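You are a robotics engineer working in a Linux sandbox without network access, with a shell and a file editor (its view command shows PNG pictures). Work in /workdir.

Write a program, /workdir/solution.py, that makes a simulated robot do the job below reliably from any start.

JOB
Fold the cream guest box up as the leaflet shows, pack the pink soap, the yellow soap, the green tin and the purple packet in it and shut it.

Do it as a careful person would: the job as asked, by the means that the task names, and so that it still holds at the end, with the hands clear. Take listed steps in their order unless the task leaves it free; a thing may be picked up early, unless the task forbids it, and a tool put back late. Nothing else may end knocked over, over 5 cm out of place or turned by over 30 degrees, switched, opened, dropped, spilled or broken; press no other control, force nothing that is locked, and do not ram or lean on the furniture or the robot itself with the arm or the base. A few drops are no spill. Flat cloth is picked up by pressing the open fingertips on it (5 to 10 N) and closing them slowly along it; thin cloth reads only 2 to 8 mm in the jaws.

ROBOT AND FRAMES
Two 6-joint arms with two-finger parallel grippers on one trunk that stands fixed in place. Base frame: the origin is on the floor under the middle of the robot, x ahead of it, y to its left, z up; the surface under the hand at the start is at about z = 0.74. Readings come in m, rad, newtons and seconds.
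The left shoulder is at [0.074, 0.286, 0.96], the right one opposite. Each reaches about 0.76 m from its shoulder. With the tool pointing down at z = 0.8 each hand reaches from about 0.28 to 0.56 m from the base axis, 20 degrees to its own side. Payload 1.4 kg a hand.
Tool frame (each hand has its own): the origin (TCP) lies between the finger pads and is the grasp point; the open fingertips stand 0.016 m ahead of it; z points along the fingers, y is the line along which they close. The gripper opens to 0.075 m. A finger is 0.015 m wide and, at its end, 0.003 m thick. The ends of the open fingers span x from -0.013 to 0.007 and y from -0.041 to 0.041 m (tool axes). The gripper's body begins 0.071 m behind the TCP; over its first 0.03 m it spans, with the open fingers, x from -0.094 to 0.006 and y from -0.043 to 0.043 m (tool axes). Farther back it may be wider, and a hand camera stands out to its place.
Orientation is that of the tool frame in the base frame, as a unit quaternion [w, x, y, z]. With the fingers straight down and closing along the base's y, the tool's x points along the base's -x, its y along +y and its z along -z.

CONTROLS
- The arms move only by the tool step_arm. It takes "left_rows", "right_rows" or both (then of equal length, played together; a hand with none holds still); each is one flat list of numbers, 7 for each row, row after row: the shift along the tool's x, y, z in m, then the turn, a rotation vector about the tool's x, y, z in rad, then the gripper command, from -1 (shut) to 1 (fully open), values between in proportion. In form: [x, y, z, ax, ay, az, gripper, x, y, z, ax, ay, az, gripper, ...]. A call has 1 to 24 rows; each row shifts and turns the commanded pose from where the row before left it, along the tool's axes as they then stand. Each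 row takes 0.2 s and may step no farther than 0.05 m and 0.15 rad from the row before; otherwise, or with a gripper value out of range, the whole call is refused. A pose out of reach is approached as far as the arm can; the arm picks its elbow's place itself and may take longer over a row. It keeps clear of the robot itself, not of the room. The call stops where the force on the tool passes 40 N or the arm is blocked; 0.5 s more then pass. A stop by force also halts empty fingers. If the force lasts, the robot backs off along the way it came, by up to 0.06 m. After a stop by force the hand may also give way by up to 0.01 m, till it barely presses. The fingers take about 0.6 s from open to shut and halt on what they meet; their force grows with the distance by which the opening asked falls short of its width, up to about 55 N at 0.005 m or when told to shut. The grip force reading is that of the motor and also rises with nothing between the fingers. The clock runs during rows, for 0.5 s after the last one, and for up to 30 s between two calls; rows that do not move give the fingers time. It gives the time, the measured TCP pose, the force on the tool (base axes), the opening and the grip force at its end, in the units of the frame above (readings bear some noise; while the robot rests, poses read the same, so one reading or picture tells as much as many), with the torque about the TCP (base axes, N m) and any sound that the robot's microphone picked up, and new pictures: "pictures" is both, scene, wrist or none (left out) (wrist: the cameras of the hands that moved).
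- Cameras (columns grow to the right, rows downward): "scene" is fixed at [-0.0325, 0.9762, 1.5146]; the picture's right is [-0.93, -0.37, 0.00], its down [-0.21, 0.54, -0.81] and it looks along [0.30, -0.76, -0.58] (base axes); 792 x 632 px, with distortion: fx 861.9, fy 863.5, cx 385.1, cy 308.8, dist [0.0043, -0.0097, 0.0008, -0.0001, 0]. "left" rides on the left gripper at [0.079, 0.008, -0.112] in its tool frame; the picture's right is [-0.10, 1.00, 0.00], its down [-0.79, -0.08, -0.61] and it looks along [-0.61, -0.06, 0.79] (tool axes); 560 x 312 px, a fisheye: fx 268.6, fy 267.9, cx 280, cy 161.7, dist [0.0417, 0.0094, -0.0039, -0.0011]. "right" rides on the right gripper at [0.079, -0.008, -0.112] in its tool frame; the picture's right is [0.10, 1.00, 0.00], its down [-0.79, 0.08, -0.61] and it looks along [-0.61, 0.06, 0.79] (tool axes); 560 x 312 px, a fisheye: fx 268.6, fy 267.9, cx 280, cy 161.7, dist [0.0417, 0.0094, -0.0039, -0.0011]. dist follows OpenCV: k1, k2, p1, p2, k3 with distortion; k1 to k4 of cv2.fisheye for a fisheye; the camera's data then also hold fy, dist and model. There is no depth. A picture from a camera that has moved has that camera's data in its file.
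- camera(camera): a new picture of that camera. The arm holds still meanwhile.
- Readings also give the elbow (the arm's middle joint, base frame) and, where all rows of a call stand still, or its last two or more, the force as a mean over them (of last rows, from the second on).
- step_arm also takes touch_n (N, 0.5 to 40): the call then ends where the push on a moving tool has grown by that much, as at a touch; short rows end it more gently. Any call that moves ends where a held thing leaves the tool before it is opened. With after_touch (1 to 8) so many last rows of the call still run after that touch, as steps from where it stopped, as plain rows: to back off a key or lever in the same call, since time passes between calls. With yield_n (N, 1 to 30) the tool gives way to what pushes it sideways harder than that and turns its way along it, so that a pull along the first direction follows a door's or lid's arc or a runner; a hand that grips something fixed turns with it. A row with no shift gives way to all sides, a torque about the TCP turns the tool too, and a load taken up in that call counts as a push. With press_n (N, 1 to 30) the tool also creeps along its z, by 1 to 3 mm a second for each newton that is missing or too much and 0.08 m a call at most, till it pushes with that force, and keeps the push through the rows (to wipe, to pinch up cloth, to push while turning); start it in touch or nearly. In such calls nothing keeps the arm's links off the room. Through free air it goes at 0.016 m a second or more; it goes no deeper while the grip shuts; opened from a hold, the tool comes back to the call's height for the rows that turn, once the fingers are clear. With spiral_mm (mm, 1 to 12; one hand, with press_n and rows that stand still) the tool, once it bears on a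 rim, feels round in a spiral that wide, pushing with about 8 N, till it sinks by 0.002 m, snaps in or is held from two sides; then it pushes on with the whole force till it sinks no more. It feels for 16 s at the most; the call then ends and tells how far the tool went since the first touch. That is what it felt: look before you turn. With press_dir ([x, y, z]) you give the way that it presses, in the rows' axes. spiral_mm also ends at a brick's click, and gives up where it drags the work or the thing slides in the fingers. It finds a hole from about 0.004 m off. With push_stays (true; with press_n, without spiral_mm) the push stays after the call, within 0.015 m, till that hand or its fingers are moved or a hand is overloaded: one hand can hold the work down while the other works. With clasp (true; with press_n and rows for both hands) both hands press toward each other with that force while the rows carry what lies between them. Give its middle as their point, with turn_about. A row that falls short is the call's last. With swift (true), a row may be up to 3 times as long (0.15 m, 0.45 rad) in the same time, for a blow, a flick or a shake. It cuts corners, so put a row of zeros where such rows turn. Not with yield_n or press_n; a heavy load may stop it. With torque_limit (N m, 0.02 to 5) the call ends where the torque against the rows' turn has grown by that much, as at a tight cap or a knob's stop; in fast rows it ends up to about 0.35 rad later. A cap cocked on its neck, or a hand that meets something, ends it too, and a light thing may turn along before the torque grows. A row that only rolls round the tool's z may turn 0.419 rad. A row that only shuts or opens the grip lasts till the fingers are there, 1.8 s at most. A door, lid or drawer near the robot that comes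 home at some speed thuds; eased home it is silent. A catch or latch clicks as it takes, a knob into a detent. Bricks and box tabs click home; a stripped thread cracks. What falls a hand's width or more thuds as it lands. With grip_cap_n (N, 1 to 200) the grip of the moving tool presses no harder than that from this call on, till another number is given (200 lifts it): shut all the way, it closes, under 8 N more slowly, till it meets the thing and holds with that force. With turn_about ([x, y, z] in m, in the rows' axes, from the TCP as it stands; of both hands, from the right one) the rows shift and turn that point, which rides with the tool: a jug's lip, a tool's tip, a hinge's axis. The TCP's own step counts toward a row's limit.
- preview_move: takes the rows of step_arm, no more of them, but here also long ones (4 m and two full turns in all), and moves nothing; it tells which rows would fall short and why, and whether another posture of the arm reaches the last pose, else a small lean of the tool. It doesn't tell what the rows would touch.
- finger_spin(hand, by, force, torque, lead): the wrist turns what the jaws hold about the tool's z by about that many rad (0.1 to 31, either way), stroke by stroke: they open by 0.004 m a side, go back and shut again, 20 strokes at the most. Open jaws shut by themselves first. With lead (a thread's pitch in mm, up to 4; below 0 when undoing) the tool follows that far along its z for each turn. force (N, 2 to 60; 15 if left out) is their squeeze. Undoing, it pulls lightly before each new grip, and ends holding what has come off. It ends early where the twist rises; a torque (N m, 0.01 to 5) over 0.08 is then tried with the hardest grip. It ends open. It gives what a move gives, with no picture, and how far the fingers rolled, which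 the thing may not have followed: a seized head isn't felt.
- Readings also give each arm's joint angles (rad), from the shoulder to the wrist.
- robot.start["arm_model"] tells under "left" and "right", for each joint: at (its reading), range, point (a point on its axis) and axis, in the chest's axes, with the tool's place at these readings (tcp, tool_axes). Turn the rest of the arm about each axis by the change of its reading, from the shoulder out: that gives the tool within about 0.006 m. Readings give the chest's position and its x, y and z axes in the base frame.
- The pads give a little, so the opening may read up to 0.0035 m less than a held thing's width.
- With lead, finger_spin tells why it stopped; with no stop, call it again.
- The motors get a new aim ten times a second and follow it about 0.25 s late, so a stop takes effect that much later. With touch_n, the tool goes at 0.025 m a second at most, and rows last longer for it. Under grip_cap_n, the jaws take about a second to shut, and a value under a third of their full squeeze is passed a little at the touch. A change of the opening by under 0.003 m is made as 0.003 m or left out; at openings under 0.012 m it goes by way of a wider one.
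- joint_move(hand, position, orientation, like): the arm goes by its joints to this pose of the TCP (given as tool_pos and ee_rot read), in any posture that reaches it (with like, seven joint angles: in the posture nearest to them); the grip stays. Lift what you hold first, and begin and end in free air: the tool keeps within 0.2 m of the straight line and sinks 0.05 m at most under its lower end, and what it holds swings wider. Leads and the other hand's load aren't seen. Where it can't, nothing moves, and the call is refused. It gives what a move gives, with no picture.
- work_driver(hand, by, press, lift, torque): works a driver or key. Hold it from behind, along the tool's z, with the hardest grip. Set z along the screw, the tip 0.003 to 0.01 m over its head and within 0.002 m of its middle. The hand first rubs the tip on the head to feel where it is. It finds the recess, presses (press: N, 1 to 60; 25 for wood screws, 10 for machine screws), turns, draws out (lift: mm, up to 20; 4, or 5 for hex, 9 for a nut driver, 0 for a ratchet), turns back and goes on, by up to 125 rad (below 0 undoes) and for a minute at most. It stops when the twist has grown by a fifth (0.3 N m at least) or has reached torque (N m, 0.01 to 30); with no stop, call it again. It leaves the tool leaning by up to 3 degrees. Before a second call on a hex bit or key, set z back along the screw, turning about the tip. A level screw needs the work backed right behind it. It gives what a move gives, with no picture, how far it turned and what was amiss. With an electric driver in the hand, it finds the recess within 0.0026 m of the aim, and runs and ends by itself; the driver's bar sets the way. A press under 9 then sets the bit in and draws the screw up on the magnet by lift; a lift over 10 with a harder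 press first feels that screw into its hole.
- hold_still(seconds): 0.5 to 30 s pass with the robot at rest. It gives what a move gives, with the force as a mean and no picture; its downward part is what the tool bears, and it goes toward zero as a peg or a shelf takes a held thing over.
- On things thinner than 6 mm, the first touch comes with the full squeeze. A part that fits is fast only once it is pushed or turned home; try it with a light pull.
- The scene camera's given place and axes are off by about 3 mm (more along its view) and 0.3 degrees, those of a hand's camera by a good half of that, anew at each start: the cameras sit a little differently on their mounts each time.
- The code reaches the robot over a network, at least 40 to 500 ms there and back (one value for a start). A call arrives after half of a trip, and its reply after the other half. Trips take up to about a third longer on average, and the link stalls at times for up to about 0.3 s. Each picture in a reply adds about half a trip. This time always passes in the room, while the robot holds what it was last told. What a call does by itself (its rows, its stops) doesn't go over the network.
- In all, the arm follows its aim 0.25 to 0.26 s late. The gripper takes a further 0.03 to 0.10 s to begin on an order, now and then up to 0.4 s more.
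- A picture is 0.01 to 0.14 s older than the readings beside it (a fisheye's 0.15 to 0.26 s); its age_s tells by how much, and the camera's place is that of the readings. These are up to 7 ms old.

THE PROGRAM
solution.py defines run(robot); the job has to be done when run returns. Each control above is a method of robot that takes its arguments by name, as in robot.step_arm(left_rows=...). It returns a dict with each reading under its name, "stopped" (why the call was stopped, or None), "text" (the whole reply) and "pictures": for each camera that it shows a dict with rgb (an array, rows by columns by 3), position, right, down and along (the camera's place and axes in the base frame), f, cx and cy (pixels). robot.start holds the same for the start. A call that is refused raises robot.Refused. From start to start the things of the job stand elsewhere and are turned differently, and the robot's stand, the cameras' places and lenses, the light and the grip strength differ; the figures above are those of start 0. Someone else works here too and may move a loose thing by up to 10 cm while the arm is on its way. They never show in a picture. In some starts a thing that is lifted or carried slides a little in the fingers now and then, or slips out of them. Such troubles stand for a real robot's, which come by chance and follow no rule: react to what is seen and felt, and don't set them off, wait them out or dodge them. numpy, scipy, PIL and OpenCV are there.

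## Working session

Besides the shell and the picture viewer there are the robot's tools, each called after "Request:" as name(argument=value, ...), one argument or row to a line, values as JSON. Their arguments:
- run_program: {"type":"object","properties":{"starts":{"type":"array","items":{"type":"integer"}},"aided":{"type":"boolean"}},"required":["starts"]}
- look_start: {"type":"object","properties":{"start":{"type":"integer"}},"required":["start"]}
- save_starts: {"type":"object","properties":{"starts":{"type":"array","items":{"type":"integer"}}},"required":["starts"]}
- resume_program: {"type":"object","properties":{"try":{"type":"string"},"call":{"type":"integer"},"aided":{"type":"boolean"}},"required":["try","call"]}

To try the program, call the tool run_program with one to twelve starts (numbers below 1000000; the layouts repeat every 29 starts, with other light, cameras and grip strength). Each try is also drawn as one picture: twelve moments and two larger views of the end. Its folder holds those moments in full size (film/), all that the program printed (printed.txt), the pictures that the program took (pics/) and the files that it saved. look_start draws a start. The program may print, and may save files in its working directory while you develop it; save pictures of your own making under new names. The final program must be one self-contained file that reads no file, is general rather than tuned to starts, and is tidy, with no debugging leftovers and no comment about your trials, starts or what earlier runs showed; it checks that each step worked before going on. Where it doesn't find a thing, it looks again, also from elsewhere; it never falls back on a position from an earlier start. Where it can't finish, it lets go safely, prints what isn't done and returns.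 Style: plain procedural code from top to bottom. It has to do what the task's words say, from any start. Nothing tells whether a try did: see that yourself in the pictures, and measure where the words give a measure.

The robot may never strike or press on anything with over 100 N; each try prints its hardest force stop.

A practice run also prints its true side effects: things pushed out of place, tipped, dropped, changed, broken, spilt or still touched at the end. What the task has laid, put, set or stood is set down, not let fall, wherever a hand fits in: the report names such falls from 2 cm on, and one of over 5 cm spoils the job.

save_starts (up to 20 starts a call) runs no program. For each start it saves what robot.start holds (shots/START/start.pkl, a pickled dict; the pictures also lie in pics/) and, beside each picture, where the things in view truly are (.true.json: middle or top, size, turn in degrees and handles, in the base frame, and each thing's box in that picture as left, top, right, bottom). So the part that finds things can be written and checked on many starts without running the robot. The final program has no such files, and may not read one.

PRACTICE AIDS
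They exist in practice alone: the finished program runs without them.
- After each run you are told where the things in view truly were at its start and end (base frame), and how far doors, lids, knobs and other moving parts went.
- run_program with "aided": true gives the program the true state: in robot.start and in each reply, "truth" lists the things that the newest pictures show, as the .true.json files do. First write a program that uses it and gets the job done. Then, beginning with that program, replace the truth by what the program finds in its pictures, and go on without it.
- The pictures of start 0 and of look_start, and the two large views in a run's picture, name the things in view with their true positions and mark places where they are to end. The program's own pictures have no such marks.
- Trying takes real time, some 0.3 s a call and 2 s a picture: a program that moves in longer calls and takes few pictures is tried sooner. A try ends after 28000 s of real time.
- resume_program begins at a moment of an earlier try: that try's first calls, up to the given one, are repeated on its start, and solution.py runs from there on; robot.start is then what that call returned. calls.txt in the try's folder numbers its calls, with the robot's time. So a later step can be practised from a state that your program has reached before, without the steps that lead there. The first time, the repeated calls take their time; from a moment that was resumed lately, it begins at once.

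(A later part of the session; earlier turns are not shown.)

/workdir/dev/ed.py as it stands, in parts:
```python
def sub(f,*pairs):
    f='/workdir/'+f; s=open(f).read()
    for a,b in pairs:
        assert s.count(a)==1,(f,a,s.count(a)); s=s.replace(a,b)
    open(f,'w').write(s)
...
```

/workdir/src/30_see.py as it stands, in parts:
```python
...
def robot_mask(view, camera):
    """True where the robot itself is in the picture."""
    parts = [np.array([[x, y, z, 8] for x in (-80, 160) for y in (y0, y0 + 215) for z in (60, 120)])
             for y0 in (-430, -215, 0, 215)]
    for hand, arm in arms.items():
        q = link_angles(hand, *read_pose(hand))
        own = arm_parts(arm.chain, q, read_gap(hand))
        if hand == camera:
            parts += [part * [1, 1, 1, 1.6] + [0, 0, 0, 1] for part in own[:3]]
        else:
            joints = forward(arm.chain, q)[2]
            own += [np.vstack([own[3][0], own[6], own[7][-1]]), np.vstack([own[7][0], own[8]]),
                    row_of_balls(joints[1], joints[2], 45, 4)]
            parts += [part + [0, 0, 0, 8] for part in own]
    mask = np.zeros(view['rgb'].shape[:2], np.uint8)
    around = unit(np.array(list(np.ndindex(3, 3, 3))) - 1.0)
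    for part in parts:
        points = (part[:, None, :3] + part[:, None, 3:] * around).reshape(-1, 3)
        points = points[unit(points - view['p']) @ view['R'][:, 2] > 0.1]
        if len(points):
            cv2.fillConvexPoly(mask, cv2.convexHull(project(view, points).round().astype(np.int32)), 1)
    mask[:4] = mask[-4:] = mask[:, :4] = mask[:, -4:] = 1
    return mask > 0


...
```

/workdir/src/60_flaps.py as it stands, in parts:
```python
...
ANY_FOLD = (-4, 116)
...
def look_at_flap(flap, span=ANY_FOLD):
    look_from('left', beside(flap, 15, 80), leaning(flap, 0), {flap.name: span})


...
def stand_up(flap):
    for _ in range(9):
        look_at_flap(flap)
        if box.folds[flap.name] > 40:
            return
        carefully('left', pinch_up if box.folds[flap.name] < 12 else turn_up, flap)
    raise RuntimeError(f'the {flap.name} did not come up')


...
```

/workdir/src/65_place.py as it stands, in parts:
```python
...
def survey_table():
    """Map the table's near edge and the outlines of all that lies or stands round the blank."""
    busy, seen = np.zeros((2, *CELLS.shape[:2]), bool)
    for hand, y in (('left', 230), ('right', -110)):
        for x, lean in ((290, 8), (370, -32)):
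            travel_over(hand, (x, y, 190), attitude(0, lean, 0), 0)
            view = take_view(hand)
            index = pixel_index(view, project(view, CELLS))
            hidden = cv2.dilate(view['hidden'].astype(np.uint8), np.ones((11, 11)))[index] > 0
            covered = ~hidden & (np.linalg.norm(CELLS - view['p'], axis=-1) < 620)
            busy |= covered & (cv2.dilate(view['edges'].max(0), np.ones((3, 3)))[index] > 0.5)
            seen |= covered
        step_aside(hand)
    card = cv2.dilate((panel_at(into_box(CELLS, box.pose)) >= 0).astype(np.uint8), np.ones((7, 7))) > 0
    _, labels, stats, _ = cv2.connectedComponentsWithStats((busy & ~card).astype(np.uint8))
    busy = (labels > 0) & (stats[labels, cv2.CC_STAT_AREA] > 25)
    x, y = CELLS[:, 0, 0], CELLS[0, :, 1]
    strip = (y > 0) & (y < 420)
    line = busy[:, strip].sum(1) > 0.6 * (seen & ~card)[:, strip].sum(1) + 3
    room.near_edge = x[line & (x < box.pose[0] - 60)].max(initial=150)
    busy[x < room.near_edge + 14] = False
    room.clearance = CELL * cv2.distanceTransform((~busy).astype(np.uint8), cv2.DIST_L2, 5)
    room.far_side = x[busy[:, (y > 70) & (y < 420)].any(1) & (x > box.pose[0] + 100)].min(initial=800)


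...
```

```bash
cd /workdir && cat src/70_fold.py; cat dev/hook.py; cat dev/x1.py; cat dev/mk.sh; cat dev/lg.sh
```

```text
# ---------------------------------------------------------------------------------- sides and ears

def pin_front(sign):
    """Hold the flat front down with the right hand, away from the side that the left hand works on."""
    if sign < 0:
        pin('right', (70, -138, CARD), attitude(15, 48, -85), 16)
    else:
        pin('right', (-28, -138, CARD), attitude(-15, 45, -105), 16)


def twist_ear(sign, end, top):
    """Grip an ear from above and swing it inward about its upright hinge."""
    def held(fold, flip, depth=19, off=0):
        along = np.array([-sign, end, 0]) * np.r_[cos_sin(fold)[::-1], 0]
        inward = np.array([-sign, -end, 0]) * np.r_[cos_sin(fold), 0]
        p = np.array([86.5 * sign, 63 * end, 38.85 - depth]) + (36 - 2 * end) * along - off * inward
        return to(p, np.c_[flip * along, np.cross([0, 0, -1], flip * along), [0, 0, -1]])

    def ease(flip):
        way = [held(fold, flip) for fold in np.linspace(start, top, 7)]
        q, least = best_posture('left', way[0]['p'], way[0]['R'], 10, box.pose)
        for point in way:
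            q, margin = posture('left', point['p'], point['R'], 10, q, box.pose)
            least = min(least, margin)
        return least

    arms['left'].finger = 0
    name = ear_name(sign, end)
    start = max(8, box.folds[name])
    splay = 38 * cos_sin(box.folds[SIDE[sign] + ' side'])[0] * cos_sin(start)[0] + 0.6 * (start - box.folds[name])
    flip = max((-1, 1), key=ease)
    travel('left', **held(start, flip, -29, splay / 2), gap=abs(splay) + 24)
    move('left', held(start, flip, -14, splay / 2), WAIT, held(start, flip, off=splay / 2), WAIT,
         {**held(start, flip), **to(gap=8)}, WAIT, to(gap=0), WAIT, WAIT, WAIT, speed=12)
    check_grip('left', name)
    move('left', *[held(fold, flip) for fold in np.linspace(start, top, 11)[1:]], WAIT)
    job.reading = job.robot.hold_still(seconds=10)
    move('left', *[held(fold, flip) for fold in np.linspace(top, 85, 5)[1:]], to(gap=18), WAIT, WAIT,
         held(85, flip, -41))


def ear_name(sign, end):
    return SIDE[sign] + (' front ear' if end < 0 else ' back ear')


def fold_ear(sign, end):
    name = ear_name(sign, end)
    for top in (147, 152, 156):
        carefully('left', twist_ear, sign, end, top)
        rise('left', 80)
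        look('left', {name: (-40, 130)})
        if box.folds[name] > 72:
            return
    raise RuntimeError(f'the {name} does not stay in')


def fold_sides_and_ears(first):
    signs = [int(np.sign(first.hinge[0])), -int(np.sign(first.hinge[0]))]
    for sign, flap in zip(signs, (first, side_flap(signs[1]))):
        stand_up(flap)
        bring_to_work_place(14)
        pin_front(sign)
        set_upright(side_flap(sign), (84, 95), 26, SIDE_STAGES, 14)
        unpin('right')
        watch_box()
    for sign in signs[::-1]:
        bring_to_work_place(28)
        pin_front(sign)
        look_from('left', (86.5 * sign, 0, 90), attitude(0), {ear_name(sign, end): (-50, 30) for end in SIDE})
        for end in (-sign, sign):
            fold_ear(sign, end)
        unpin('right')


# ---------------------------------------------------------------------------------- the front wall

FRONT_FOLDS = {'front wall': (-4, 96), 'inner wall': (-20, 120)}


def from_front(lean, pitch=20):
    """The right hand's attitude for work on the front: it leans toward -y and toward the robot."""
    return rot_x(lean) @ rot_y(-pitch) @ attitude(0)


def on_inner_wall(wall, top, inner, radius, off=0):
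    """A point of the inner wall for these folds of front wall, wall top and inner wall."""
    total = wall + top + inner
    y, z = ([66.5, HALF] + 39.1 * cos_sin(wall) + 6.8 * cos_sin(wall + top) + radius * cos_sin(total)
            + off * cos_sin(total - 90))
    return np.array([0, -y, z])


def lift_front_edge():
    for _ in range(6):
        look_at_flap(FRONT_FLAP, (-4, 50))
        if box.folds['wall top'] + box.folds['inner wall'] > 8:
            return
        carefully('left', pinch_up, FRONT_FLAP)
        box.folds['inner wall'] = 3.0
    raise RuntimeError('the front edge did not come up')


def raise_front():
    """Grip the inner wall, crease the wall top, and draw the front wall up behind it."""
    def rolled(total):
        return to(on_inner_wall(0, total - 14, 14, radius), from_front(90 - total), push=(0, 1, 0))

    def drawn(wall, total, force):
        return to(on_inner_wall(wall, (total - wall) / 2, (total - wall) / 2, radius), from_front(90 - total),
                  push=np.r_[0, force * cos_sin(wall)[::-1]])

    flap = flap_of('inner wall', (0, -105.6), -90, 0, FRONT_FLAP.length)
    radius = scoop('right', flap, box.folds['wall top'] + box.folds['inner wall'], 40, from_front(40), 26) - 6.8
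    arms['right'].squeeze = True
    move('right', rolled(55), rolled(74), WAIT)
    move('right', rolled(100), WAIT)
    move('right', drawn(0, 98, 0), drawn(15, 96, 6), drawn(30, 94, 6), drawn(50, 92, 5), drawn(70, 90, 4),
         drawn(84, 88, 4), WAIT)
    move('right', drawn(65, 90, 2), drawn(42, 90, 0))
    arms['right'].squeeze = False
    move('right', to(gap=20), WAIT, WAIT, to(on_inner_wall(42, 24, 24, 55)))
    box.folds.update({'front wall': 35.0, 'wall top': 33.0, 'inner wall': 9.0})


def lock_front():
    """Push the inner wall over and down with the inner finger, then close on the double wall till it clicks."""
    def pushing(wall, top, inner, lean, gap, wall_moment, inner_moment, off=HALF):
        p = on_inner_wall(wall, top, inner, radius, off)
        levers = np.array([p - [0, -66.5, HALF], p - on_inner_wall(wall, top, 0, 0)])
        if wall_moment:
            force = np.linalg.solve(levers[:, :0:-1] * [1, -1], [wall_moment, inner_moment])
        else:
            force = inner_moment / radius * cos_sin(wall + top + inner)[::-1]
        return to(p + [x, 0, 0], from_front(lean), gap, np.r_[0, force])

    arms['right'].finger = -FRONT_FLAP.outer_finger
    x, radius, clicks = -10, 32, job.clicks
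    wall, top, inner = (box.folds[name] for name in ('front wall', 'wall top', 'inner wall'))
    travel('right', on_inner_wall(wall, top, inner, 55, 12) + [x, 0, 0], from_front(32), 40)
    move('right', pushing(wall, top, inner, 32, 40, 0, 0, off=12))
    move('right', pushing(wall, top, inner, 32, 42, 0, 0), pushing(65, top + 6, inner + 6, 32, 42, 0, 35),
         pushing(80, min(top + 12, 55), min(inner + 12, 45), 32, 42, 0, 80), pushing(83, 55, 45, 30, 44, 150, 180),
         WAIT, speed=10)
    for height in range(37, -6, -7):
        goal = measured_tip('right')[2] - 5
        if goal < 16:
            break
        inside = np.sqrt(max(0, radius ** 2 - (43 - goal) ** 2))
        move('right', to((x, inside - 61, height), from_front(np.clip(1.3 * (goal - 22), 0, 30)), inside + 12,
                         (0, -2 - (43 - goal) / 12, -7)))
    p, wide = aimed_tip('right')[0], arms['right'].gap
    for gap in (22, 17, 13.5, 10, 7):
        if job.clicks == clicks:
            move('right', to(p - [0, 0.45 * (wide - gap), 0], gap=gap), WAIT, WAIT)
    arms['right'].finger = 0
    move('right', to((x, -63, measured_tip('right')[2]), from_front(0), push=NO_PUSH), to(gap=34), WAIT, WAIT)
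    move('right', to((x, -63, 85)), speed=20)
    box.folds.update({'wall top': 82.0, 'inner wall': 96.0} if job.clicks > clicks else
                     {'wall top': 54.0, 'inner wall': 57.0})


def front_is_locked():
    return box.folds['front wall'] > 80 and box.folds['wall top'] + box.folds['inner wall'] > 160


def fold_front():
    bring_to_work_place(22)
    watch_box()
    lift_front_edge()
    pin('left', (-20, 15, CARD), attitude(0, 25, 90), 22)
    for _ in range(7):
        look_from('right', (0, -115, 95), from_front(25), FRONT_FOLDS)
        if front_is_locked():
            unpin('left')
            return
        carefully('right', raise_front if box.folds['front wall'] < 15 else lock_front)
    raise RuntimeError('the tabs of the front wall did not lock')


# ---------------------------------------------------------------------------------- the lid

def on_lid(wall, total, radius, off=0, x=0):
    """A point of the lid, or off its inner face, for a fold of the back wall and a total of wall and lid."""
    return np.r_[x, [66.5, HALF] + 39.1 * cos_sin(wall) + radius * cos_sin(total) + off * cos_sin(total + 90)]


def lid_push(total, force):
    return np.r_[0, force * cos_sin(total + 90)]


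def lid_total():
    return box.folds['back wall'] + box.folds['lid']


def lift_lid():
    """Lift the lid off the table by a wing, which turns in a light grip."""
    def lifted(wall, force):
        return to(on_lid(wall, wall + 4 * force, 72.4, 12, 82.1), attitude(-90, 6 + 0.2 * wall, -90),
                  push=lid_push(wall, force))

    arms['left'].finger = 0
    x = 82.1 + 15 * cos_sin(box.folds['right lid wing'])[0]
    travel('left', (x, 172, 62), attitude(-90, 6, -90), 28)
    move('left', WAIT, to((x, 178, 12)), to((82.1, 178, 13), gap=8), WAIT, to(gap=0), WAIT, WAIT, WAIT, speed=12)
    check_grip('left', 'right lid wing')
    move('left', *[lifted(wall, 2) for wall in (15, 30, 45, 55)], WAIT, grip_cap_n=15)
    move('left', lifted(42, 0.8), lifted(28, 0), to(gap=20), WAIT, WAIT, to(on_lid(28, 28, 72, 60, 82)),
         grip_cap_n=200)


def raise_back_wall():
    """Push the lid up from behind till the back wall stands, and let the crease set."""
    def pushed(total):
        return to(on_lid(90, total, 98, -HALF, 30) + [0, 4, 0], push=lid_push(total, 2))

    def top_edge(wall, lid):
        return on_lid(wall, wall + lid, 124.5, x=30)

    arms['left'].finger = 0
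    wall, lid = box.folds['back wall'], box.folds['lid']
    travel('left', top_edge(wall, lid) + [0, 30, 60], attitude(90, 10, 90), 0)
    move('left', to(top_edge(wall, lid) + [0, 25, -22]), WAIT)
    move('left', *[to(top_edge(wall + (90 - wall) * s, lid + 8 * s) + [0, 2, -25], push=(0, -min(1.2, 2.4 * s), 0))
                   for s in np.linspace(0, 1, 6)], WAIT, speed=15)
    move('left', pushed(106), WAIT, pushed(116), WAIT, speed=10)
    job.reading = job.robot.hold_still(seconds=8)
    move('left', *[to(on_lid(fold, fold + 15, 98, x=30), push=NO_PUSH) for fold in (80, 60, 45)],
         to(top_edge(45, 15) + [0, 30, 40]), speed=15)


def fold_lid():
    look_from('left', (0, 130, 90), attitude(45), {})
    bring_to_work_place(28)
    pin('right', (10, 22, CARD), attitude(-25, 38, -110), 18)
    for sign in SIDE:
        stand_up(wing_flap(sign))
        set_upright(wing_flap(sign), (84, 106), 36, WING_STAGES, 10)
    stand_up(LID_FLAP)
    for _ in range(5):
        step = lift_lid if lid_total() < 12 else raise_back_wall
        carefully('left', step)
        rise('left', 130 if step is lift_lid else 190)
        look('left', {'back wall': (-2, 80), 'lid': (-10, 40)})
        if lid_total() > 45:
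            return
    raise RuntimeError('the back wall did not come up')


# ======================= practice hooks (not part of the final program) =======================
import pickle, sys, time, os, traceback
np.set_printoptions(precision=1, suppress=True, linewidth=200)
D = dict(T={}, old={}, gauge=None, n=0, fresh=set())
SHORT = {'left side': 'LS', 'right side': 'RS', 'left front ear': 'lfe', 'right front ear': 'rfe', 'left back ear': 'lbe', 'right back ear': 'rbe', 'front wall': 'FW', 'wall top': 'WT', 'inner wall': 'IW', 'back wall': 'BW', 'lid': 'LID', 'left lid wing': 'lw', 'right lid wing': 'rw', 'lid flap': 'fl'}
def log(*a):
    with open('log.txt', 'a') as f: f.write(' '.join(map(str, (f"{job.reading['time_s']:.0f}",) + a)) + '\n')
def print(*a): log('PRINT', *a)
def note(r):
    for t in r.get('truth', []): n = t['name'].replace('cream guest box ', ''); D['T'][n] = t; D['fresh'].add(n)
def fmt(v, n=0): return ','.join(f'{x:.{n}f}' for x in v)
def true_pose():
    b = D['T'].get('cream guest box')
    if not b: return None
    t = np.r_[np.array(b['centre'][:2]) * 1e3, b['yaw']]
    if D['gauge'] is None: return t
    e0, t0 = D['gauge']; return np.r_[from_box(into_box([t[0], t[1], 0], t0), e0)[:2], t[2] - t0[2] + e0[2]]
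def pose_err():
    t = true_pose()
    return np.zeros(3) if t is None else np.r_[into_box([t[0], t[1], 0], box.pose)[:2], wrapped(t[2] - box.pose[2])]
def changed():
    out = []
    for k, v in SHORT.items():
        if k in D['T'] and abs(D['T'][k]['now'] - D['old'].get(k, 0)) > 1.4: D['old'][k] = D['T'][k]['now']; out.append(f"{v}={D['old'][k]:.0f}")
    return ' '.join(out)
class Spy:
    def __init__(s, r): s.r = r; s.start = r.start; s.Refused = getattr(r, 'Refused', KeyError); s.calls = 0; note(r.start)
    def __getattr__(s, name):
        def call(**k):
            r = getattr(s.r, name)(**k); note(r); s.calls += 1
            if name == 'step_arm':
                extra = [l[:90] for l in r['text'].split('\n') if l and not l.startswith(('time_s', 'left_', 'right_', 'chest', 'stops so')) and 'joints allow' not in l]
                if extra: log('   !!', extra)
            return r
        return call
_move_together = move_together
def move_together(paths, **k):
    _move_together(paths, **k)
    f = sys._getframe(1)
    if f.f_code.co_name == 'move': f = f.f_back
    if f.f_code.co_name in ('travel', 'rise'): return
    e = pose_err(); r = job.reading
    log('.', f.f_code.co_name[:9], *[f"{h[0]}:{fmt(measured_tip(h), 1)} F{fmt(np.array(r[h + '_wrist_force']) @ rot_z(box.pose[2]))} g{read_gap(h):.1f}/{r[h + '_gripper_force']:.0f}" for h in paths], 'box' + fmt(e) if abs(e).max() > 2 else '', changed())
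_take_view = take_view; VIEWS = []
def take_view(c):
    v = _take_view(c); VIEWS.append({k: x for k, x in v.items() if k != 'edges'}); del VIEWS[:-4]; return v
_fit_box = fit_box
def fit_box(*a):
    r = _fit_box(*a); D['q'] = D.get('q', '') + f'{r[3]:.0f}/{r[2]:.0f} '; return r
_look = look
def look(hand, loose):
    before = box.pose.copy(), dict(box.folds); D['fresh'] = set(); D['q'] = ''
    try: _look(hand, loose)
    finally:
        D['n'] += 1; T = {k: D['T'][k]['now'] for k in SHORT if k in D['fresh']}
        pickle.dump(dict(views=VIEWS[-3:], before=before, loose=loose, after=(box.pose, box.folds), true=(true_pose(), T), known={k: D['T'][k]['now'] for k in SHORT if k in D['T']}), open(f"look{D['n']:02d}.pkl", 'wb'))
        log(f"LOOK{D['n']}", fmt(box.pose), 'e' + fmt(pose_err(), 1), D['q'], *[f"{SHORT[k]}={box.folds[k]:.0f}" + (f"({T[k]:.0f})" if k in T else '') for k in SHORT if k in loose or k in T and abs(T[k] - box.folds[k]) > 5])
_fit_arm = fit_arm
def fit_arm(h, s):
    r = _fit_arm(h, s); D['cal' + h] = f"{h[0]} n{len(s)} res{r:.2f}"; return r
_calibrate = calibrate
def calibrate(n):
    _calibrate(n); D['gauge'] = None; t = true_pose()
    if t is not None: D['gauge'] = box.pose.copy(), t
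    log('CAL', D.get('calleft'), D.get('calright'), *[fmt(arms[h].errors[11:14], 1) for h in HANDS])
_survey_table = survey_table
def survey_table():
    _survey_table(); pickle.dump((VIEWS, box.pose, room.clearance), open('survey.pkl', 'wb')); log('SURVEY', room.near_edge, room.far_side)
_choose_first_side = choose_first_side
def choose_first_side():
    r = _choose_first_side(); log('PLAN', fmt(box.pose), '->', fmt(r[0]), r[1].name, r[1].heading, 'work', fmt(room.work_place)); return r
def mark(name):
    pickle.dump((arms, box, room, D, {k: v for k, v in vars(job).items() if k not in ('robot', 'reading')}), open(f'state_{name}.pkl', 'wb')); log('MARK', name, 'call', job.robot.calls)
def restore(folder, name):
    a, b, r, d, j = pickle.load(open(f'/workdir/runs/{folder}/state_{name}.pkl', 'rb'))
    for h in HANDS: vars(arms[h]).update(vars(a[h]))
    vars(box).update(vars(b)); vars(room).update(vars(r)); D.update(d); vars(job).update(j)
    job.robot.calls = int([l for l in open(f'/workdir/runs/{folder}/log.txt') if f'MARK {name} ' in l][0].split()[-1])
def _marked(f):
    def g(*a): mark(f.__name__); return f(*a)
    return g
for _n in ('fold_sides_and_ears', 'fold_front', 'fold_lid', 'pack_things', 'shut_lid'):
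    if _n in globals(): globals()[_n] = _marked(globals()[_n])
_run = globals().get('run')
def run(robot):
    robot = Spy(robot)
    try:
        if 'main' in globals(): set_up(robot); main()
        else: _run(robot)
    except Exception: log('ERR', repr(sys.exc_info()[1]), [(f.name, f.lineno) for f in traceback.extract_tb(sys.exc_info()[2])][::-1])
    log('END cpu', round(time.process_time()), changed())
def main():
    fold_sides_and_ears(place_blank()); fold_front(); fold_lid(); mark('pack_things')
cd /workdir; cat src/*.py dev/hook.py ${1:+dev/$1.py} > solution.py
# lg.sh NNN [lines] [width] [all]: without 4th argument the lines of single moves are left out
for d in runs/$1*; do echo $d; if [ -z "$4" ]; then grep -v '^[0-9]* \. ' $d/log.txt; else cat $d/log.txt; fi | cut -c1-${3:-130} | tail -n ${2:-30}; done
```

```bash
cd /workdir && export OMP_NUM_THREADS=1 OPENBLAS_NUM_THREADS=1 && cat dev/ed.py && python3 - <<'E'
exec(open('dev/ed.py').read())
sub('src/30_see.py',("""    parts = [np.array([[x, y, z, 8] for x in (-80, 160) for y in (y0, y0 + 215) for z in (60, 120)])
             for y0 in (-430, -215, 0, 215)]""","""    parts = [np.array([[x, y, z, 6] for x in (-80, 160) for y in (y0, y0 + 43) for z in (60, 120)])
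             for y0 in range(-430, 430, 43)]"""))
sub('src/65_place.py',("[index] > 0.5)","[index] > 0.72)"))
sub('src/60_flaps.py',("""    for _ in range(9):
        look_at_flap(flap)
""","""    for tries in range(9):
        look_at_flap(flap, ANY_FOLD if tries else (0, 0))
"""))
E
sh dev/mk.sh x1; cat dev/dry2.py | head -120; cat dev/prim.py | grep -n "def push2" -A 60
```

```text
def sub(f,*pairs):
    f='/workdir/'+f; s=open(f).read()
    for a,b in pairs:
        assert s.count(a)==1,(f,a,s.count(a)); s=s.replace(a,b)
    open(f,'w').write(s)
def redef(f,name,text):
    import re
    f='/workdir/'+f; s=open(f).read(); i=s.index('\ndef '+name+'(')+1; m=re.compile(r'\n\n\n(?=\S)|\n*\Z').search(s,i)
    open(f,'w').write(s[:i]+text.strip('\n')+s[m.start():] if text else s[:i-3]+s[m.start():])
"""dry run of solution.py without physics: python3 dev/dry2.py start [edge far workx worky]"""
import sys,os; sys.path.insert(0,'/workdir/dev')
from vis0 import start,truth
import builtins
exec(compile(open('/workdir/solution.py').read(),'solution.py','exec'))
say=builtins.print; n=int(sys.argv[1]); A=[float(x) for x in sys.argv[2:]]; TR=truth(n); WORST={}
def log(*a):
    if a[0] in('ERR','PRINT','PLAN','END'): say(round(job.reading['time_s']),*a)
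class Fake:
    def __init__(s):
        s.start=start(n); s.r=dict(s.start,text='',stopped=None); s.c=None
    def step_arm(s,**kw):
        rows={h:np.reshape(kw[h+'_rows'],(-1,7)) for h in HANDS if h+'_rows' in kw}; k=len(list(rows.values())[0])
        if s.c is None: s.c={h:read_pose(h) for h in HANDS}; s.q={h:np.array(s.r[h+'_joint angles'])[JOINTS] for h in HANDS}; s.g={h:75 for h in HANDS}
        f=sys._getframe(1); names=[]
        while f: names.append(f.f_code.co_name); f=f.f_back
        names=[x for x in names if x not in('call','play_rows','move_together','move','carefully','g')]; tag='<'.join(names[:3])
        for i in range(k):
            jm=9
            for h in rows:
                r=rows[h][i]; p,R=s.c[h]; s.c[h]=(p+R@r[:3]*1e3,R@rotation(r[3:6])); s.q[h],m=inverse(arms[h].nominal,*s.c[h],s.q[h]); s.g[h]=(r[6]+1)*37.5
                if m<jm: jm=m; lim=arms[h].nominal['limits']; jn=h[0]+str(np.minimum(s.q[h]-lim[:,0],lim[:,1]-s.q[h]).argmin()+1)
            if i%2 and i<k-1: continue
            a,b=[np.vstack(arm_parts(arms[h].nominal,s.q[h],s.g[h])) for h in HANDS]
            ap=(np.linalg.norm(a[:,None,:3]-b[None,:,:3],axis=2)-a[:,None,3]-b[None,:,3]).min()
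            for key,v,lo in (('apart',ap,8),('shelf',min(shelf_clearance((a if h=='left' else b)[:-2]) for h in rows),12),('joint '+jn,np.degrees(jm),3.5)):
                if v<lo: WORST[tag,key]=min(WORST.get((tag,key),99),round(v))
        for h in HANDS:
            p,R=forward(arms[h].nominal,arms[h].q-arms[h].give)[:2]; s.r[h+'_tool_pos']=(p+TABLE)/1e3; s.r[h+'_ee_rot']=np.roll(Rotation.from_matrix(R).as_quat(),1); s.r[h+'_joint angles']=np.insert(arms[h].q,2,0); s.r[h+'_gripper_width']=max(s.g[h],HELD[0] if h=='right' else 2)/1e3
        if 'lock_front' in tag and s.g['right']<11: job.clicks+=1
        s.r['time_s']+=k*.2+.8; return dict(s.r)
    def hold_still(s,seconds): s.r['time_s']+=seconds; return dict(s.r)
    def camera(s,camera): return s.start
HELD=[2]
def find_blank(): b=TR['cream guest box']; box.pose=np.r_[np.array(b['centre'][:2])*1e3,b['yaw']]
def take_view(c): return {}
def match_blank(v): return dict(p=0,R=0)
def fit_arm(h,s): D['n'+h]=len(s); return 0
def survey_table():
    room.near_edge,room.far_side=A[:2] if A else (200,620); room.clearance=np.full(CELLS.shape[:2],99.); say('cal',D['nleft'],D['nright'])
    for h in HANDS: step_aside(h)
if len(A)>2:
    def choose_work_place(): room.work_place=np.array([A[2],A[3],A[4] if len(A)>4 else 0])
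def look(h,loose): D['n']+=1
def mark(n): pass
_carefully=carefully
def carefully(h,step,*a):
    r=_carefully(h,step,*a); k=step.__name__
    if k in('pinch_up','turn_up','overbend'): box.folds[a[0].name]=dict(pinch_up=16,turn_up=55,overbend=87)[k]
    if k=='twist_ear': box.folds[ear_name(*a[:2])]=85
    if k=='lock_front': box.folds['front wall']=89
    if k=='lift_lid': box.folds['back wall']=21
    if k=='raise_back_wall': box.folds.update({'back wall':48,'lid':13})
    if k=='tuck_flap': box.folds.update({'back wall':88,'lid':92,'lid flap':88})
    return r
_free_lean=free_lean; LE=[]
def free_lean(flap,p,w,pose):
    r=_free_lean(flap,p,w,pose)
    if pose is box.pose and r!=w: LE.append(f'{SHORT[flap.name]}:{r}/{w}')
    return r
if os.path.exists('/workdir/dev/dry_pack.py'): exec(open('/workdir/dev/dry_pack.py').read())
os.chdir('/tmp'); run(Fake()); say('cal',D.get('nleft'),D.get('nright'),'looks',D['n'],*LE)
for k,v in WORST.items(): say('  ',*k,v)
147:def push2(top,h='left',x=0):
148-    frame(); flapfns(h,[0,0],90,0); G=lambda w,**k:go(**{h:w},**k); b0=ang('back wall'); l0=ang('lid'); R=att(0,24,90); E=lambda b,l:lidp(b,b+l,124.5,x=x)
149-    travel(h,E(b0,l0)+[0,40,40],R,74); G([(E(b0,l0)+[0,30,-52],),(N,)])
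150-    G([(E(b0+(90-b0)*s,l0+4*s)+[0,0,-55],N,N,[0,-1*min(1,2*s),0]) for s in np.linspace(0,.7,5)]+[(N,)],speed=15); det('90',h)
151-    G([(lidp(90,t,66,-T2,x)+[0,2,0],N,N,np.r_[0,2.6*cs(t+90)]) for t in np.linspace(108,top,4)]+[(N,)],speed=10); det('top',h)
152-def tuck(x=0):
153-    frame(); Lp=lambda t,F:(lidp(90,t,64,-T2,x)+[0,1,0],att(0,27-(t-156)*.6,90),74,np.r_[0,2.6*cs(t+90)]+[0,-F,-F*.2])
154-    go(left=[Lp(156,0),(N,)],speed=8); det('low'); S['side']['right']=0; a0=ang('lid flap'); R=fr(17,8); t0=ang('lid')+ang('back wall')
155-    def Rp(t,a,F,o=0): return (lidp(90,t,123.1,x=x)+np.r_[0,22*cs(t+a)+(T2+o)*cs(t+a-90)]+[0,-2,-.6],R,0,[0,F,0])
156-    travel('right',Rp(t0,a0,0,35)[0],R,0); go(right=[Rp(t0,a0,0,8),(N,)]); go(right=[Rp(t0,a0,0),(N,)],speed=4); det('near','right')
157-    for s in (.3,.6,1): go(left=[Lp(156,3*s),(N,)],right=[Rp(t0+1,a0+(110-a0)*s,6*s),(N,)],speed=5); det('push','right')
158-    for t in (163,168,172): go(left=[Lp(t,3),(N,)],right=[Rp(t,270-t,6),(N,)],speed=5); det('dn','right'); det('   l')
159-    w=Lp(175,0); go(left=[(*w[:3],w[3]+[0,0,-2]),(N,)],right=[(aim('right')[0]+[0,0,4],N,N,[0,0,0]),([x,-90,60],)]); det('free')
160-    for f in (3,7,12): w=Lp(182,0); go(left=[(*w[:3],w[3]+[0,0,-f]),(N,)],speed=5); det('press')
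161-    go(left=[(N,N,N,[0,0,0]),(aim('left')[0]+[0,5,70],)]); show('off')
```

Request:
run_program(
  starts=[29,31,39],
  aided=true,
)

```text
start 29: the program ran to its end; ended at 167 s after 111 calls; force stops 0; side effects: none; picture: runs/057_start29/film.png
truly, at the start (base frame, m): cream guest box middle [0.377, 0.099, 0.741], turned -10.0 degrees; pink soap middle [0.31, -0.202, 0.756], turned -114.0 degrees; cream guest box inside top [0.377, 0.101, 0.743], turned -10.0 degrees; yellow soap middle [0.277, -0.279, 0.756], turned -114.0 degrees; green tin middle [0.38, -0.232, 0.755], turned -114.0 degrees; purple packet middle [0.346, -0.309, 0.756], turned -114.0 degrees; cream guest box left front ear middle [0.257, 0.032, 0.741], turned to -0.0 degrees (shut 90.0, open 0.0); cream guest box wall top middle [0.358, -0.008, 0.741], turned to -0.0 degrees (shut 90.0, open 0.0); cream guest box inner wall middle [0.354, -0.03, 0.741], turned to 0.0 degrees (shut 90.0, open 0.0); cream guest box front wall middle [0.362, 0.014, 0.741], turned to -0.0 degrees (shut 90.0, open 0.0); cherry wood tray middle [0.328, -0.256, 0.746], turned -114.0 degrees; cream guest box left side middle [0.272, 0.118, 0.741], turned to 0.0 degrees (shut 90.0, open 0.0); cream guest box right front ear middle [0.466, -0.005, 0.741], turned to -0.0 degrees (shut 90.0, open 0.0); cream guest box left back ear middle [0.287, 0.202, 0.741], turned to 0.0 degrees (shut 90.0, open 0.0); cream guest box back wall middle [0.392, 0.184, 0.741], turned to -0.0 degrees (shut 90.0, open 0.0); cream guest box right side middle [0.481, 0.081, 0.741], turned to 0.0 degrees (shut 90.0, open 0.0)
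truly, at the end (base frame, m): cream guest box middle [0.434, 0.073, 0.742], turned -19.0 degrees; pink soap middle [0.31, -0.202, 0.756], turned -114.0 degrees; cream guest box inside top [0.434, 0.075, 0.743], turned -19.0 degrees; yellow soap middle [0.277, -0.279, 0.756], turned -114.0 degrees; green tin middle [0.38, -0.232, 0.755], turned -114.0 degrees; purple packet middle [0.346, -0.309, 0.756], turned -114.0 degrees; cream guest box left side middle [0.337, 0.106, 0.754], turned to 38.6 degrees (shut 90.0, open 0.0); cream guest box left front ear middle [0.31, 0.023, 0.754], turned to 0.0 degrees (shut 90.0, open 0.0); cream guest box left back ear middle [0.365, 0.187, 0.754], turned to 0.0 degrees (shut 90.0, open 0.0); cream guest box front wall middle [0.406, -0.009, 0.742], turned to 0.1 degrees (shut 90.0, open 0.0); cream guest box back wall middle [0.461, 0.155, 0.742], turned to -0.0 degrees (shut 90.0, open 0.0); cream guest box wall top middle [0.399, -0.03, 0.742], turned to 0.0 degrees (shut 90.0, open 0.0); cherry wood tray middle [0.328, -0.256, 0.746], turned -114.0 degrees; cream guest box inner wall middle [0.392, -0.052, 0.742], turned to 0.0 degrees (shut 90.0, open 0.0); cream guest box left lid wing middle [0.397, 0.265, 0.742], turned to 0.1 degrees (shut 90.0, open 0.0); cream guest box lid middle [0.487, 0.232, 0.742], turned to 0.0 degrees (shut 90.0, open 0.0)
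truly, parts that move: cream guest box left front ear turns from 90 (shut) to 0 (open) degrees: -0 at the start, -0 to -0 on the way, 0 at the end; cream guest box wall top turns from 90 (shut) to 0 (open) degrees: -0 at the start, -0 to -0 on the way, 0 at the end; cream guest box inner wall turns from 90 (shut) to 0 (open) degrees: 0 at the start, 0 to 0 on the way, 0 at the end; cream guest box front wall turns from 90 (shut) to 0 (open) degrees: -0 at the start, -0 to 0.1 on the way, 0.1 at the end; cream guest box left side turns from 90 (shut) to 0 (open) degrees: 0 at the start, 0 to 84.7 on the way, 38.6 at the end; cream guest box right front ear turns from 90 (shut) to 0 (open) degrees: -0 at the start, -0 to -0 on the way, -0 at the end; cream guest box left back ear turns from 90 (shut) to 0 (open) degrees: 0 at the start, 0 to 0 on the way, 0 at the end; cream guest box back wall turns from 90 (shut) to 0 (open) degrees: -0 at the start, -0 to 0.2 on the way, -0 at the end

start 31: the program ran to its end; ended at 589 s after 263 calls; force stops 0; side effects: guest box on the floor; picture: runs/057_start31/film.png
truly, at the start (base frame, m): cream guest box middle [0.524, 0.194, 0.741], turned -13.0 degrees; pink soap middle [0.401, -0.181, 0.756], turned -3.0 degrees; cream guest box inside top [0.525, 0.195, 0.743], turned -13.0 degrees; yellow soap middle [0.485, -0.185, 0.756], turned -3.0 degrees; green tin middle [0.404, -0.106, 0.755], turned -3.0 degrees; purple packet middle [0.488, -0.109, 0.756], turned -3.0 degrees; cream guest box left front ear middle [0.402, 0.131, 0.741], turned to -0.0 degrees (shut 90.0, open 0.0); muddy handkerchief middle [0.147, -0.582, 0.761], its own corners [[0.267, -0.502, 0.761], [0.074, -0.462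, 0.761], [0.033, -0.657, 0.761], [0.226, -0.697, 0.761]], 100% lying open; cream guest box left side middle [0.421, 0.217, 0.741], turned to 0.0 degrees (shut 90.0, open 0.0); damp guest towel middle [0.502, -0.622, 0.775], its own corners [[0.593, -0.591, 0.763], [0.494, -0.536, 0.763], [0.344, -0.714, 0.763], [0.599, -0.728, 0.764]], 49% lying open; cream guest box inner wall middle [0.496, 0.065, 0.741], turned to 0.0 degrees (shut 90.0, open 0.0); cream guest box wall top middle [0.501, 0.087, 0.741], turned to -0.0 degrees (shut 90.0, open 0.0); cream guest box front wall middle [0.506, 0.109, 0.741], turned to -0.0 degrees (shut 90.0, open 0.0); cream guest box left back ear middle [0.44, 0.3, 0.741], turned to 0.0 degrees (shut 90.0, open 0.0); cherry wood tray middle [0.444, -0.145, 0.746], turned -3.0 degrees; cream guest box back wall middle [0.543, 0.278, 0.741], turned to -0.0 degrees (shut 90.0, open 0.0)
truly, at the end (base frame, m): cream guest box middle [0.355, -0.045, 0.002], turned -9.0 degrees; pink soap middle [0.401, -0.181, 0.756], turned -3.0 degrees; yellow soap middle [0.485, -0.185, 0.756], turned -3.0 degrees; green tin middle [0.404, -0.106, 0.755], turned -3.0 degrees; purple packet middle [0.488, -0.109, 0.756], turned -3.0 degrees; cherry wood tray middle [0.444, -0.145, 0.746], turned -3.0 degrees
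truly, parts that move: cream guest box left front ear turns from 90 (shut) to 0 (open) degrees: -0 at the start, -18 to 146.8 on the way, 87.5 at the end; cream guest box left side turns from 90 (shut) to 0 (open) degrees: 0 at the start, 0 to 144.2 on the way, 86.2 at the end; cream guest box inner wall turns from 90 (shut) to 0 (open) degrees: 0 at the start, -3.5 to 1.2 on the way, -0.7 at the end; cream guest box wall top turns from 90 (shut) to 0 (open) degrees: -0 at the start, -3.3 to 0.3 on the way, -0.5 at the end; cream guest box front wall turns from 90 (shut) to 0 (open) degrees: -0 at the start, -2 to 1.4 on the way, 0.8 at the end; cream guest box left back ear turns from 90 (shut) to 0 (open) degrees: 0 at the start, -18.4 to 147 on the way, 87.3 at the end; cream guest box back wall turns from 90 (shut) to 0 (open) degrees: -0 at the start, -0.5 to 0.5 on the way, -0 at the end; cream guest box left lid wing turns from 90 (shut) to 0 (open) degrees: 0 at the start, 0 to 0.4 on the way, 0.4 at the end

start 39: the program ran to its end; ended at 284 s after 146 calls; force stops 0; side effects: none; picture: runs/057_start39/film.png
truly, at the start (base frame, m): cream guest box middle [0.47, 0.163, 0.741], turned -173.0 degrees; pink soap middle [0.329, -0.213, 0.756], turned -16.0 degrees; cream guest box inside top [0.47, 0.161, 0.743], turned -173.0 degrees; yellow soap middle [0.409, -0.237, 0.756], turned -16.0 degrees; green tin middle [0.35, -0.14, 0.755], turned -16.0 degrees; purple packet middle [0.43, -0.164, 0.756], turned -16.0 degrees; cherry wood tray middle [0.38, -0.189, 0.746], turned -16.0 degrees; cream guest box right side middle [0.364, 0.15, 0.741], turned to 0.0 degrees (shut 90.0, open 0.0); cream guest box right back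 ear middle [0.375, 0.065, 0.741], turned to 0.0 degrees (shut 90.0, open 0.0); cream guest box right front ear middle [0.354, 0.237, 0.741], turned to -0.0 degrees (shut 90.0, open 0.0); cream guest box right lid wing middle [0.395, -0.018, 0.741], turned to 0.0 degrees (shut 90.0, open 0.0); cream guest box back wall middle [0.48, 0.077, 0.741], turned to -0.0 degrees (shut 90.0, open 0.0); cream guest box lid flap middle [0.499, -0.079, 0.741], turned to 0.0 degrees (shut 90.0, open 0.0); cream guest box front wall middle [0.459, 0.248, 0.741], turned to -0.0 degrees (shut 90.0, open 0.0); cream guest box lid middle [0.49, -0.003, 0.741], turned to 0.0 degrees (shut 90.0, open 0.0); cream guest box wall top middle [0.456, 0.271, 0.741], turned to -0.0 degrees (shut 90.0, open 0.0)
truly, at the end (base frame, m): cream guest box middle [0.28, 0.187, 0.742], turned -166.0 degrees; pink soap middle [0.329, -0.213, 0.756], turned -16.0 degrees; cream guest box inside top [0.281, 0.185, 0.743], turned -166.0 degrees; yellow soap middle [0.409, -0.237, 0.756], turned -16.0 degrees; green tin middle [0.35, -0.14, 0.755], turned -16.0 degrees; purple packet middle [0.43, -0.164, 0.756], turned -16.0 degrees; cream guest box left side middle [0.379, 0.211, 0.754], turned to 39.9 degrees (shut 90.0, open 0.0); cream guest box left back ear middle [0.399, 0.128, 0.754], turned to 0.0 degrees (shut 90.0, open 0.0); cream guest box left front ear middle [0.358, 0.296, 0.754], turned to -0.0 degrees (shut 90.0, open 0.0); cream guest box back wall middle [0.301, 0.103, 0.741], turned to -0.0 degrees (shut 90.0, open 0.0); cream guest box front wall middle [0.26, 0.27, 0.742], turned to -0.0 degrees (shut 90.0, open 0.0); cream guest box wall top middle [0.254, 0.293, 0.742], turned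 to -0.0 degrees (shut 90.0, open 0.0); cream guest box left lid wing middle [0.414, 0.045, 0.742], turned to 0.2 degrees (shut 90.0, open 0.0); cream guest box inner wall middle [0.249, 0.314, 0.742], turned to 0.0 degrees (shut 90.0, open 0.0); cream guest box lid middle [0.32, 0.024, 0.742], turned to 0.0 degrees (shut 90.0, open 0.0); cherry wood tray middle [0.38, -0.189, 0.746], turned -16.0 degrees
truly, parts that move: cream guest box right side turns from 90 (shut) to 0 (open) degrees: 0 at the start, 0 to 0.8 on the way, 0.8 at the end; cream guest box right back ear turns from 90 (shut) to 0 (open) degrees: 0 at the start, 0 to 0 on the way, 0 at the end; cream guest box right front ear turns from 90 (shut) to 0 (open) degrees: -0 at the start, -0 to -0 on the way, 0 at the end; cream guest box right lid wing turns from 90 (shut) to 0 (open) degrees: 0 at the start, 0 to 0 on the way, 0 at the end; cream guest box back wall turns from 90 (shut) to 0 (open) degrees: -0 at the start, -0 to 0.2 on the way, -0 at the end; cream guest box lid flap turns from 90 (shut) to 0 (open) degrees: 0 at the start, 0 to 0 on the way, 0 at the end; cream guest box front wall turns from 90 (shut) to 0 (open) degrees: -0 at the start, -0 to 0.1 on the way, -0 at the end; cream guest box lid turns from 90 (shut) to 0 (open) degrees: 0 at the start, -0.2 to 0 on the way, 0 at the end
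```

```bash
cd /workdir; sh dev/lg.sh 057 45 170
```

```text
runs/057_start29
36 LOOK1 383,94,-10 e-6.3,4.0,-0.1 468/560 
36 CAL l n3 res0.15 r n4 res0.48 -0.1,-0.2,-0.4 1.4,0.3,0.3
53 SURVEY 150 636
53 PLAN 383,94,-10 -> 383,94,-10 left side -90 work 370,145,0
112 LOOK2 383,95,-10 e-0.5,-0.7,-0.1 555/573 
112 CAL l n7 res0.52 r n10 res0.39 -0.1,1.4,-3.4 2.3,0.8,-1.6
112 MARK fold_sides_and_ears call 74
116 LOOK3 382,95,-10 e1.5,-0.3,0.0 519/550  LS=1(0)
133 LOOK4 383,94,-10 e0.2,0.5,-0.0 555/658  LS=16(18)
133    !! ['left hand out of reach, approached as far as the arm can: row 4 (row 4: the arm would meet']
149 LOOK5 399,89,-9 e0.0,0.6,-0.4 532/642  LS=44(46)
157 PRINT slide_by_side was stopped: the left side is not between the fingers
160 LOOK6 441,68,-18 e-0.3,0.4,-0.5 279/676 477/574  LS=36(39)
167 ERR ValueError('min() iterable argument is empty') [('bring_to_work_place', 1234), ('fold_sides_and_ears', 1325), ('g', 1592), ('main', 1605), ('run', 1600)]
167 END cpu 25 
runs/057_start31
41 LOOK1 522,195,-12 e1.7,-0.2,-0.7 411/433 
41 CAL l n3 res0.35 r n4 res0.39 -1.9,-0.7,-0.4 1.3,0.9,-0.3
63 SURVEY 284 716
63 PLAN 522,195,-12 -> 420,250,-12 left side -90 work 375,145,0
88 LOOK2 446,237,-11 e0.5,-0.9,0.6 282/287 
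88 PLAN 446,237,-11 -> 420,270,-11 left side -90 work 375,145,0
111 LOOK3 427,263,-11 e0.4,-2.0,0.3 274/278 
111 PLAN 427,263,-11 -> 420,263,-11 left side -90 work 375,145,0
184 LOOK4 427,264,-11 e0.3,-2.2,0.3 255/259 
184 CAL l n7 res0.20 r n9 res0.31 -2.4,-0.6,-1.2 0.9,0.7,-0.8
184 MARK fold_sides_and_ears call 94
192 LOOK5 427,264,-11 e0.1,-0.4,0.2 231/236  LS=1(0)
213 LOOK6 428,264,-11 e0.1,0.0,0.3 292/303  LS=17(19)
231 LOOK7 442,261,-11 e-1.5,-0.2,0.3 250/301  LS=54(54)
250 LOOK8 380,145,0 e1.4,1.4,-0.1 285/345  LS=52(54)
263 LOOK9 381,143,0 e0.3,3.6,0.2 231/283  LS=54(54)
298 LOOK10 382,143,-0 e0.8,3.3,0.4 248/307  LS=88(86) lfe=0(-6) lbe=0(-7)
312 LOOK11 379,141,1 e0.0,2.2,0.3 305/417  RS=2(1) lfe=0(-6)
332 LOOK12 378,141,1 e1.4,2.6,0.4 367/485  RS=18(18) lfe=0(-6)
351 LOOK13 373,139,0 e0.4,1.8,0.9 321/478  RS=52(53) lfe=0(-6)
364 LOOK14 374,139,0 e1.0,1.9,1.0 314/466  RS=53(53) lfe=0(-6)
398 LOOK15 373,139,1 e0.5,1.7,0.8 329/495  RS=86(86) lfe=0(-6) rfe=0(-6) rbe=0(-6)
423 LOOK16 373,141,1 e1.3,1.2,0.5 331/459  lfe=0(-6) rfe=-6(-6) rbe=-3(-6)
454 LOOK17 384,139,-4 e1.2,1.5,0.2 291/445  lfe=0(-6) rfe=80(80)
486 LOOK18 375,141,1 e0.7,0.6,0.7 344/488  lfe=0(-6) rbe=79(78)
502 LOOK19 374,141,1 e2.0,0.6,0.7 345/489  lfe=-6(-6) rfe=74(80) lbe=-7(-7)
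532 LOOK20 372,141,1 e3.0,-0.0,0.3 411/612  lbe=92(88)
563 LOOK21 373,140,1 e1.6,0.9,0.2 404/588  lfe=88(87) rfe=73(80)
571 MARK fold_front call 253
587 LOOK22 373,140,1 e-22.0,-183.8,-9.8 49/459 65/398 34/458 61/385  WT=0
587 ERR InterruptedError('out of reach') [('motor_row', 257), ('plan_rows', 287), ('move_together', 333), ('move_together', 1550), ('move', 343), ('rise', 349), ('look', 
587 END cpu 82 RS=68
runs/057_start39
40 LOOK1 477,153,-173 e5.3,-10.5,-0.1 414/433 
40 CAL l n3 res0.23 r n4 res0.23 -1.2,-0.4,0.4 1.4,-0.7,-0.3
63 SURVEY 248 684
63 PLAN 477,153,-173 -> 360,210,-173 left side -90 work 370,145,0
83 LOOK2 374,203,-174 e0.0,0.7,0.3 493/514 
83 PLAN 374,203,-174 -> 374,203,-174 left side -90 work 370,145,0
164 LOOK3 375,203,-174 e0.4,1.0,0.3 486/498 
164 CAL l n7 res0.25 r n10 res0.22 -1.7,-0.0,-0.2 1.6,-1.2,0.2
164 MARK fold_sides_and_ears call 86
176 LOOK4 376,203,-174 e1.3,-0.5,-0.1 444/463  LS=-1(0)
198 LOOK5 374,203,-174 e0.3,-0.4,-1.0 519/545  LS=17(18)
218 LOOK6 356,198,-174 e0.6,-0.3,-0.2 482/558  LS=42(42)
232 PRINT slide_by_side was stopped: the left side is not between the fingers
237 LOOK7 330,191,-171 e-2.0,-1.0,-1.0 467/526  LS=42(42)
248 PRINT slide_by_side was stopped: the left side is not between the fingers
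252 LOOK8 319,189,-170 e-1.5,-0.5,-0.3 470/527  LS=42(40)
262 PRINT slide_by_side was stopped: the left side is not between the fingers
267 LOOK9 301,183,-168 e-2.0,-0.4,-0.7 459/522  LS=41(40)
278 PRINT slide_by_side was stopped: the left side is not between the fingers
282 LOOK10 285,177,-166 e-1.5,-0.8,-0.4 447/512  LS=39(40)
282 ERR RuntimeError('the box could not be brought within reach of both arms') [('bring_to_work_place', 1239), ('fold_sides_and_ears', 1325), ('g', 1592), ('main', 1605),
282 END cpu 31 
```

```bash
cd /workdir && grep -n "" runs/057_start31/log.txt | sed -n '/^[0-9]*:486 /,$p' | cut -c1-150 | grep -v twist; echo; grep -E "unpin|pin " runs/057_start31/log.txt | cut -c1-140; echo; sed -n '/^133 /,$p' runs/057_start29/log.txt | cut -c1-170; tail -12 runs/057_start31/calls.txt | cut -c1-200
```

```text
85:486 LOOK18 375,141,1 e0.7,0.6,0.7 344/488  lfe=0(-6) rbe=79(78)
86:492 . unpin r:-28.3,-135.0,7.7 F-0,1,5 g14.3/0  
87:496 . pin r:67.4,-136.9,11.9 F1,0,0 g0.0/40  
88:499 . pin r:67.0,-138.4,-0.4 F-0,0,17 g0.0/41  
89:502 LOOK19 374,141,1 e2.0,0.6,0.7 345/489  lfe=-6(-6) rfe=74(80) lbe=-7(-7)
93:532 LOOK20 372,141,1 e3.0,-0.0,0.3 411/612  lbe=92(88)
97:563 LOOK21 373,140,1 e1.6,0.9,0.2 404/588  lfe=88(87) rfe=73(80)
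98:570 . unpin r:67.2,-135.1,7.2 F-1,0,5 g13.8/0  
99:571 MARK fold_front call 253
100:587 LOOK22 373,140,1 e-22.0,-183.8,-9.8 49/459 65/398 34/458 61/385  WT=0
101:587 ERR InterruptedError('out of reach') [('motor_row', 257), ('plan_rows', 287), ('move_together', 333), ('move_together', 1550), ('move', 343), 
102:587 END cpu 82 RS=68

76 . pin l:-15.7,50.0,12.5 F-2,-0,1 g0.0/41  
78 . pin l:-15.7,51.4,6.1 F-4,-0,10 g0.0/41  
86 . unpin l:-14.8,50.5,5.2 F-1,-0,2 g14.0/0 box28,-8,2 
100 . pin l:-0.8,51.6,12.8 F0,0,1 g0.0/41  
102 . pin l:-0.9,52.6,4.3 F-3,1,11 g0.0/41  
108 . unpin l:0.8,51.2,4.1 F-0,0,4 g14.0/0 box8,-9,1 
258 . pin r:67.9,-137.7,12.3 F-2,-1,1 g0.0/36  
261 . pin r:66.9,-138.0,-0.8 F2,2,16 g0.0/37  
303 . unpin r:66.4,-133.1,7.3 F-1,-1,5 g13.8/0  RS=2
359 . pin r:-29.2,-139.0,11.2 F-0,0,2 g0.0/41  
362 . pin r:-31.1,-138.2,0.7 F0,0,16 g0.0/41  
404 . unpin r:-27.1,-133.9,7.5 F-1,-0,6 g13.6/0  
416 . pin r:-30.1,-140.6,9.9 F-1,-1,1 g0.0/41  
419 . pin r:-32.0,-137.8,1.0 F0,0,16 g0.0/41 box2,3,1 
492 . unpin r:-28.3,-135.0,7.7 F-0,1,5 g14.3/0  
496 . pin r:67.4,-136.9,11.9 F1,0,0 g0.0/40  
499 . pin r:67.0,-138.4,-0.4 F-0,0,17 g0.0/41  
570 . unpin r:67.2,-135.1,7.2 F-1,0,5 g13.8/0  

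133 LOOK4 383,94,-10 e0.2,0.5,-0.0 555/658  LS=16(18)
133    !! ['left hand out of reach, approached as far as the arm can: row 4 (row 4: the arm would meet']
138 . scoop l:-132.5,0.4,14.1 F-1,1,1 g35.9/0  
140 . scoop l:-121.5,0.1,5.1 F-0,1,0 g35.9/0 box3,1,-0 
141 . scoop l:-93.0,-1.5,34.9 F-0,0,-1 g4.3/34 box22,-3,-0 LS=45
144 . turn_up l:-73.8,-1.5,35.9 F1,-0,2 g4.1/34 box22,-2,-0 LS=85
146 . turn_up l:-111.8,-1.3,63.8 F-1,0,-2 g36.2/0 box17,-2,-0 LS=46
149 LOOK5 399,89,-9 e0.0,0.6,-0.4 532/642  LS=44(46)
157 . grip_upri l:-87.0,1.7,28.1 F0,1,-1 g0.0/37 box44,-13,-9 LS=39
157 PRINT slide_by_side was stopped: the left side is not between the fingers
159 . let_go l:-85.4,3.1,78.9 F0,-0,-2 g14.0/0 box44,-13,-9 
160 LOOK6 441,68,-18 e-0.3,0.4,-0.5 279/676 477/574  LS=36(39)
167 ERR ValueError('min() iterable argument is empty') [('bring_to_work_place', 1234), ('fold_sides_and_ears', 1325), ('g', 1592), ('main', 1605), ('run', 1600)]
167 END cpu 25 
252 569.8 s step_arm
253 571.4 s step_arm
254 572.7 s step_arm
255 575.9 s step_arm
256 577.6 s step_arm
257 577.9 s camera
258 578.4 s camera
259 579.1 s camera
260 587.1 s step_arm
261 587.4 s camera
262 588.0 s camera
263 588.7 s camera
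```

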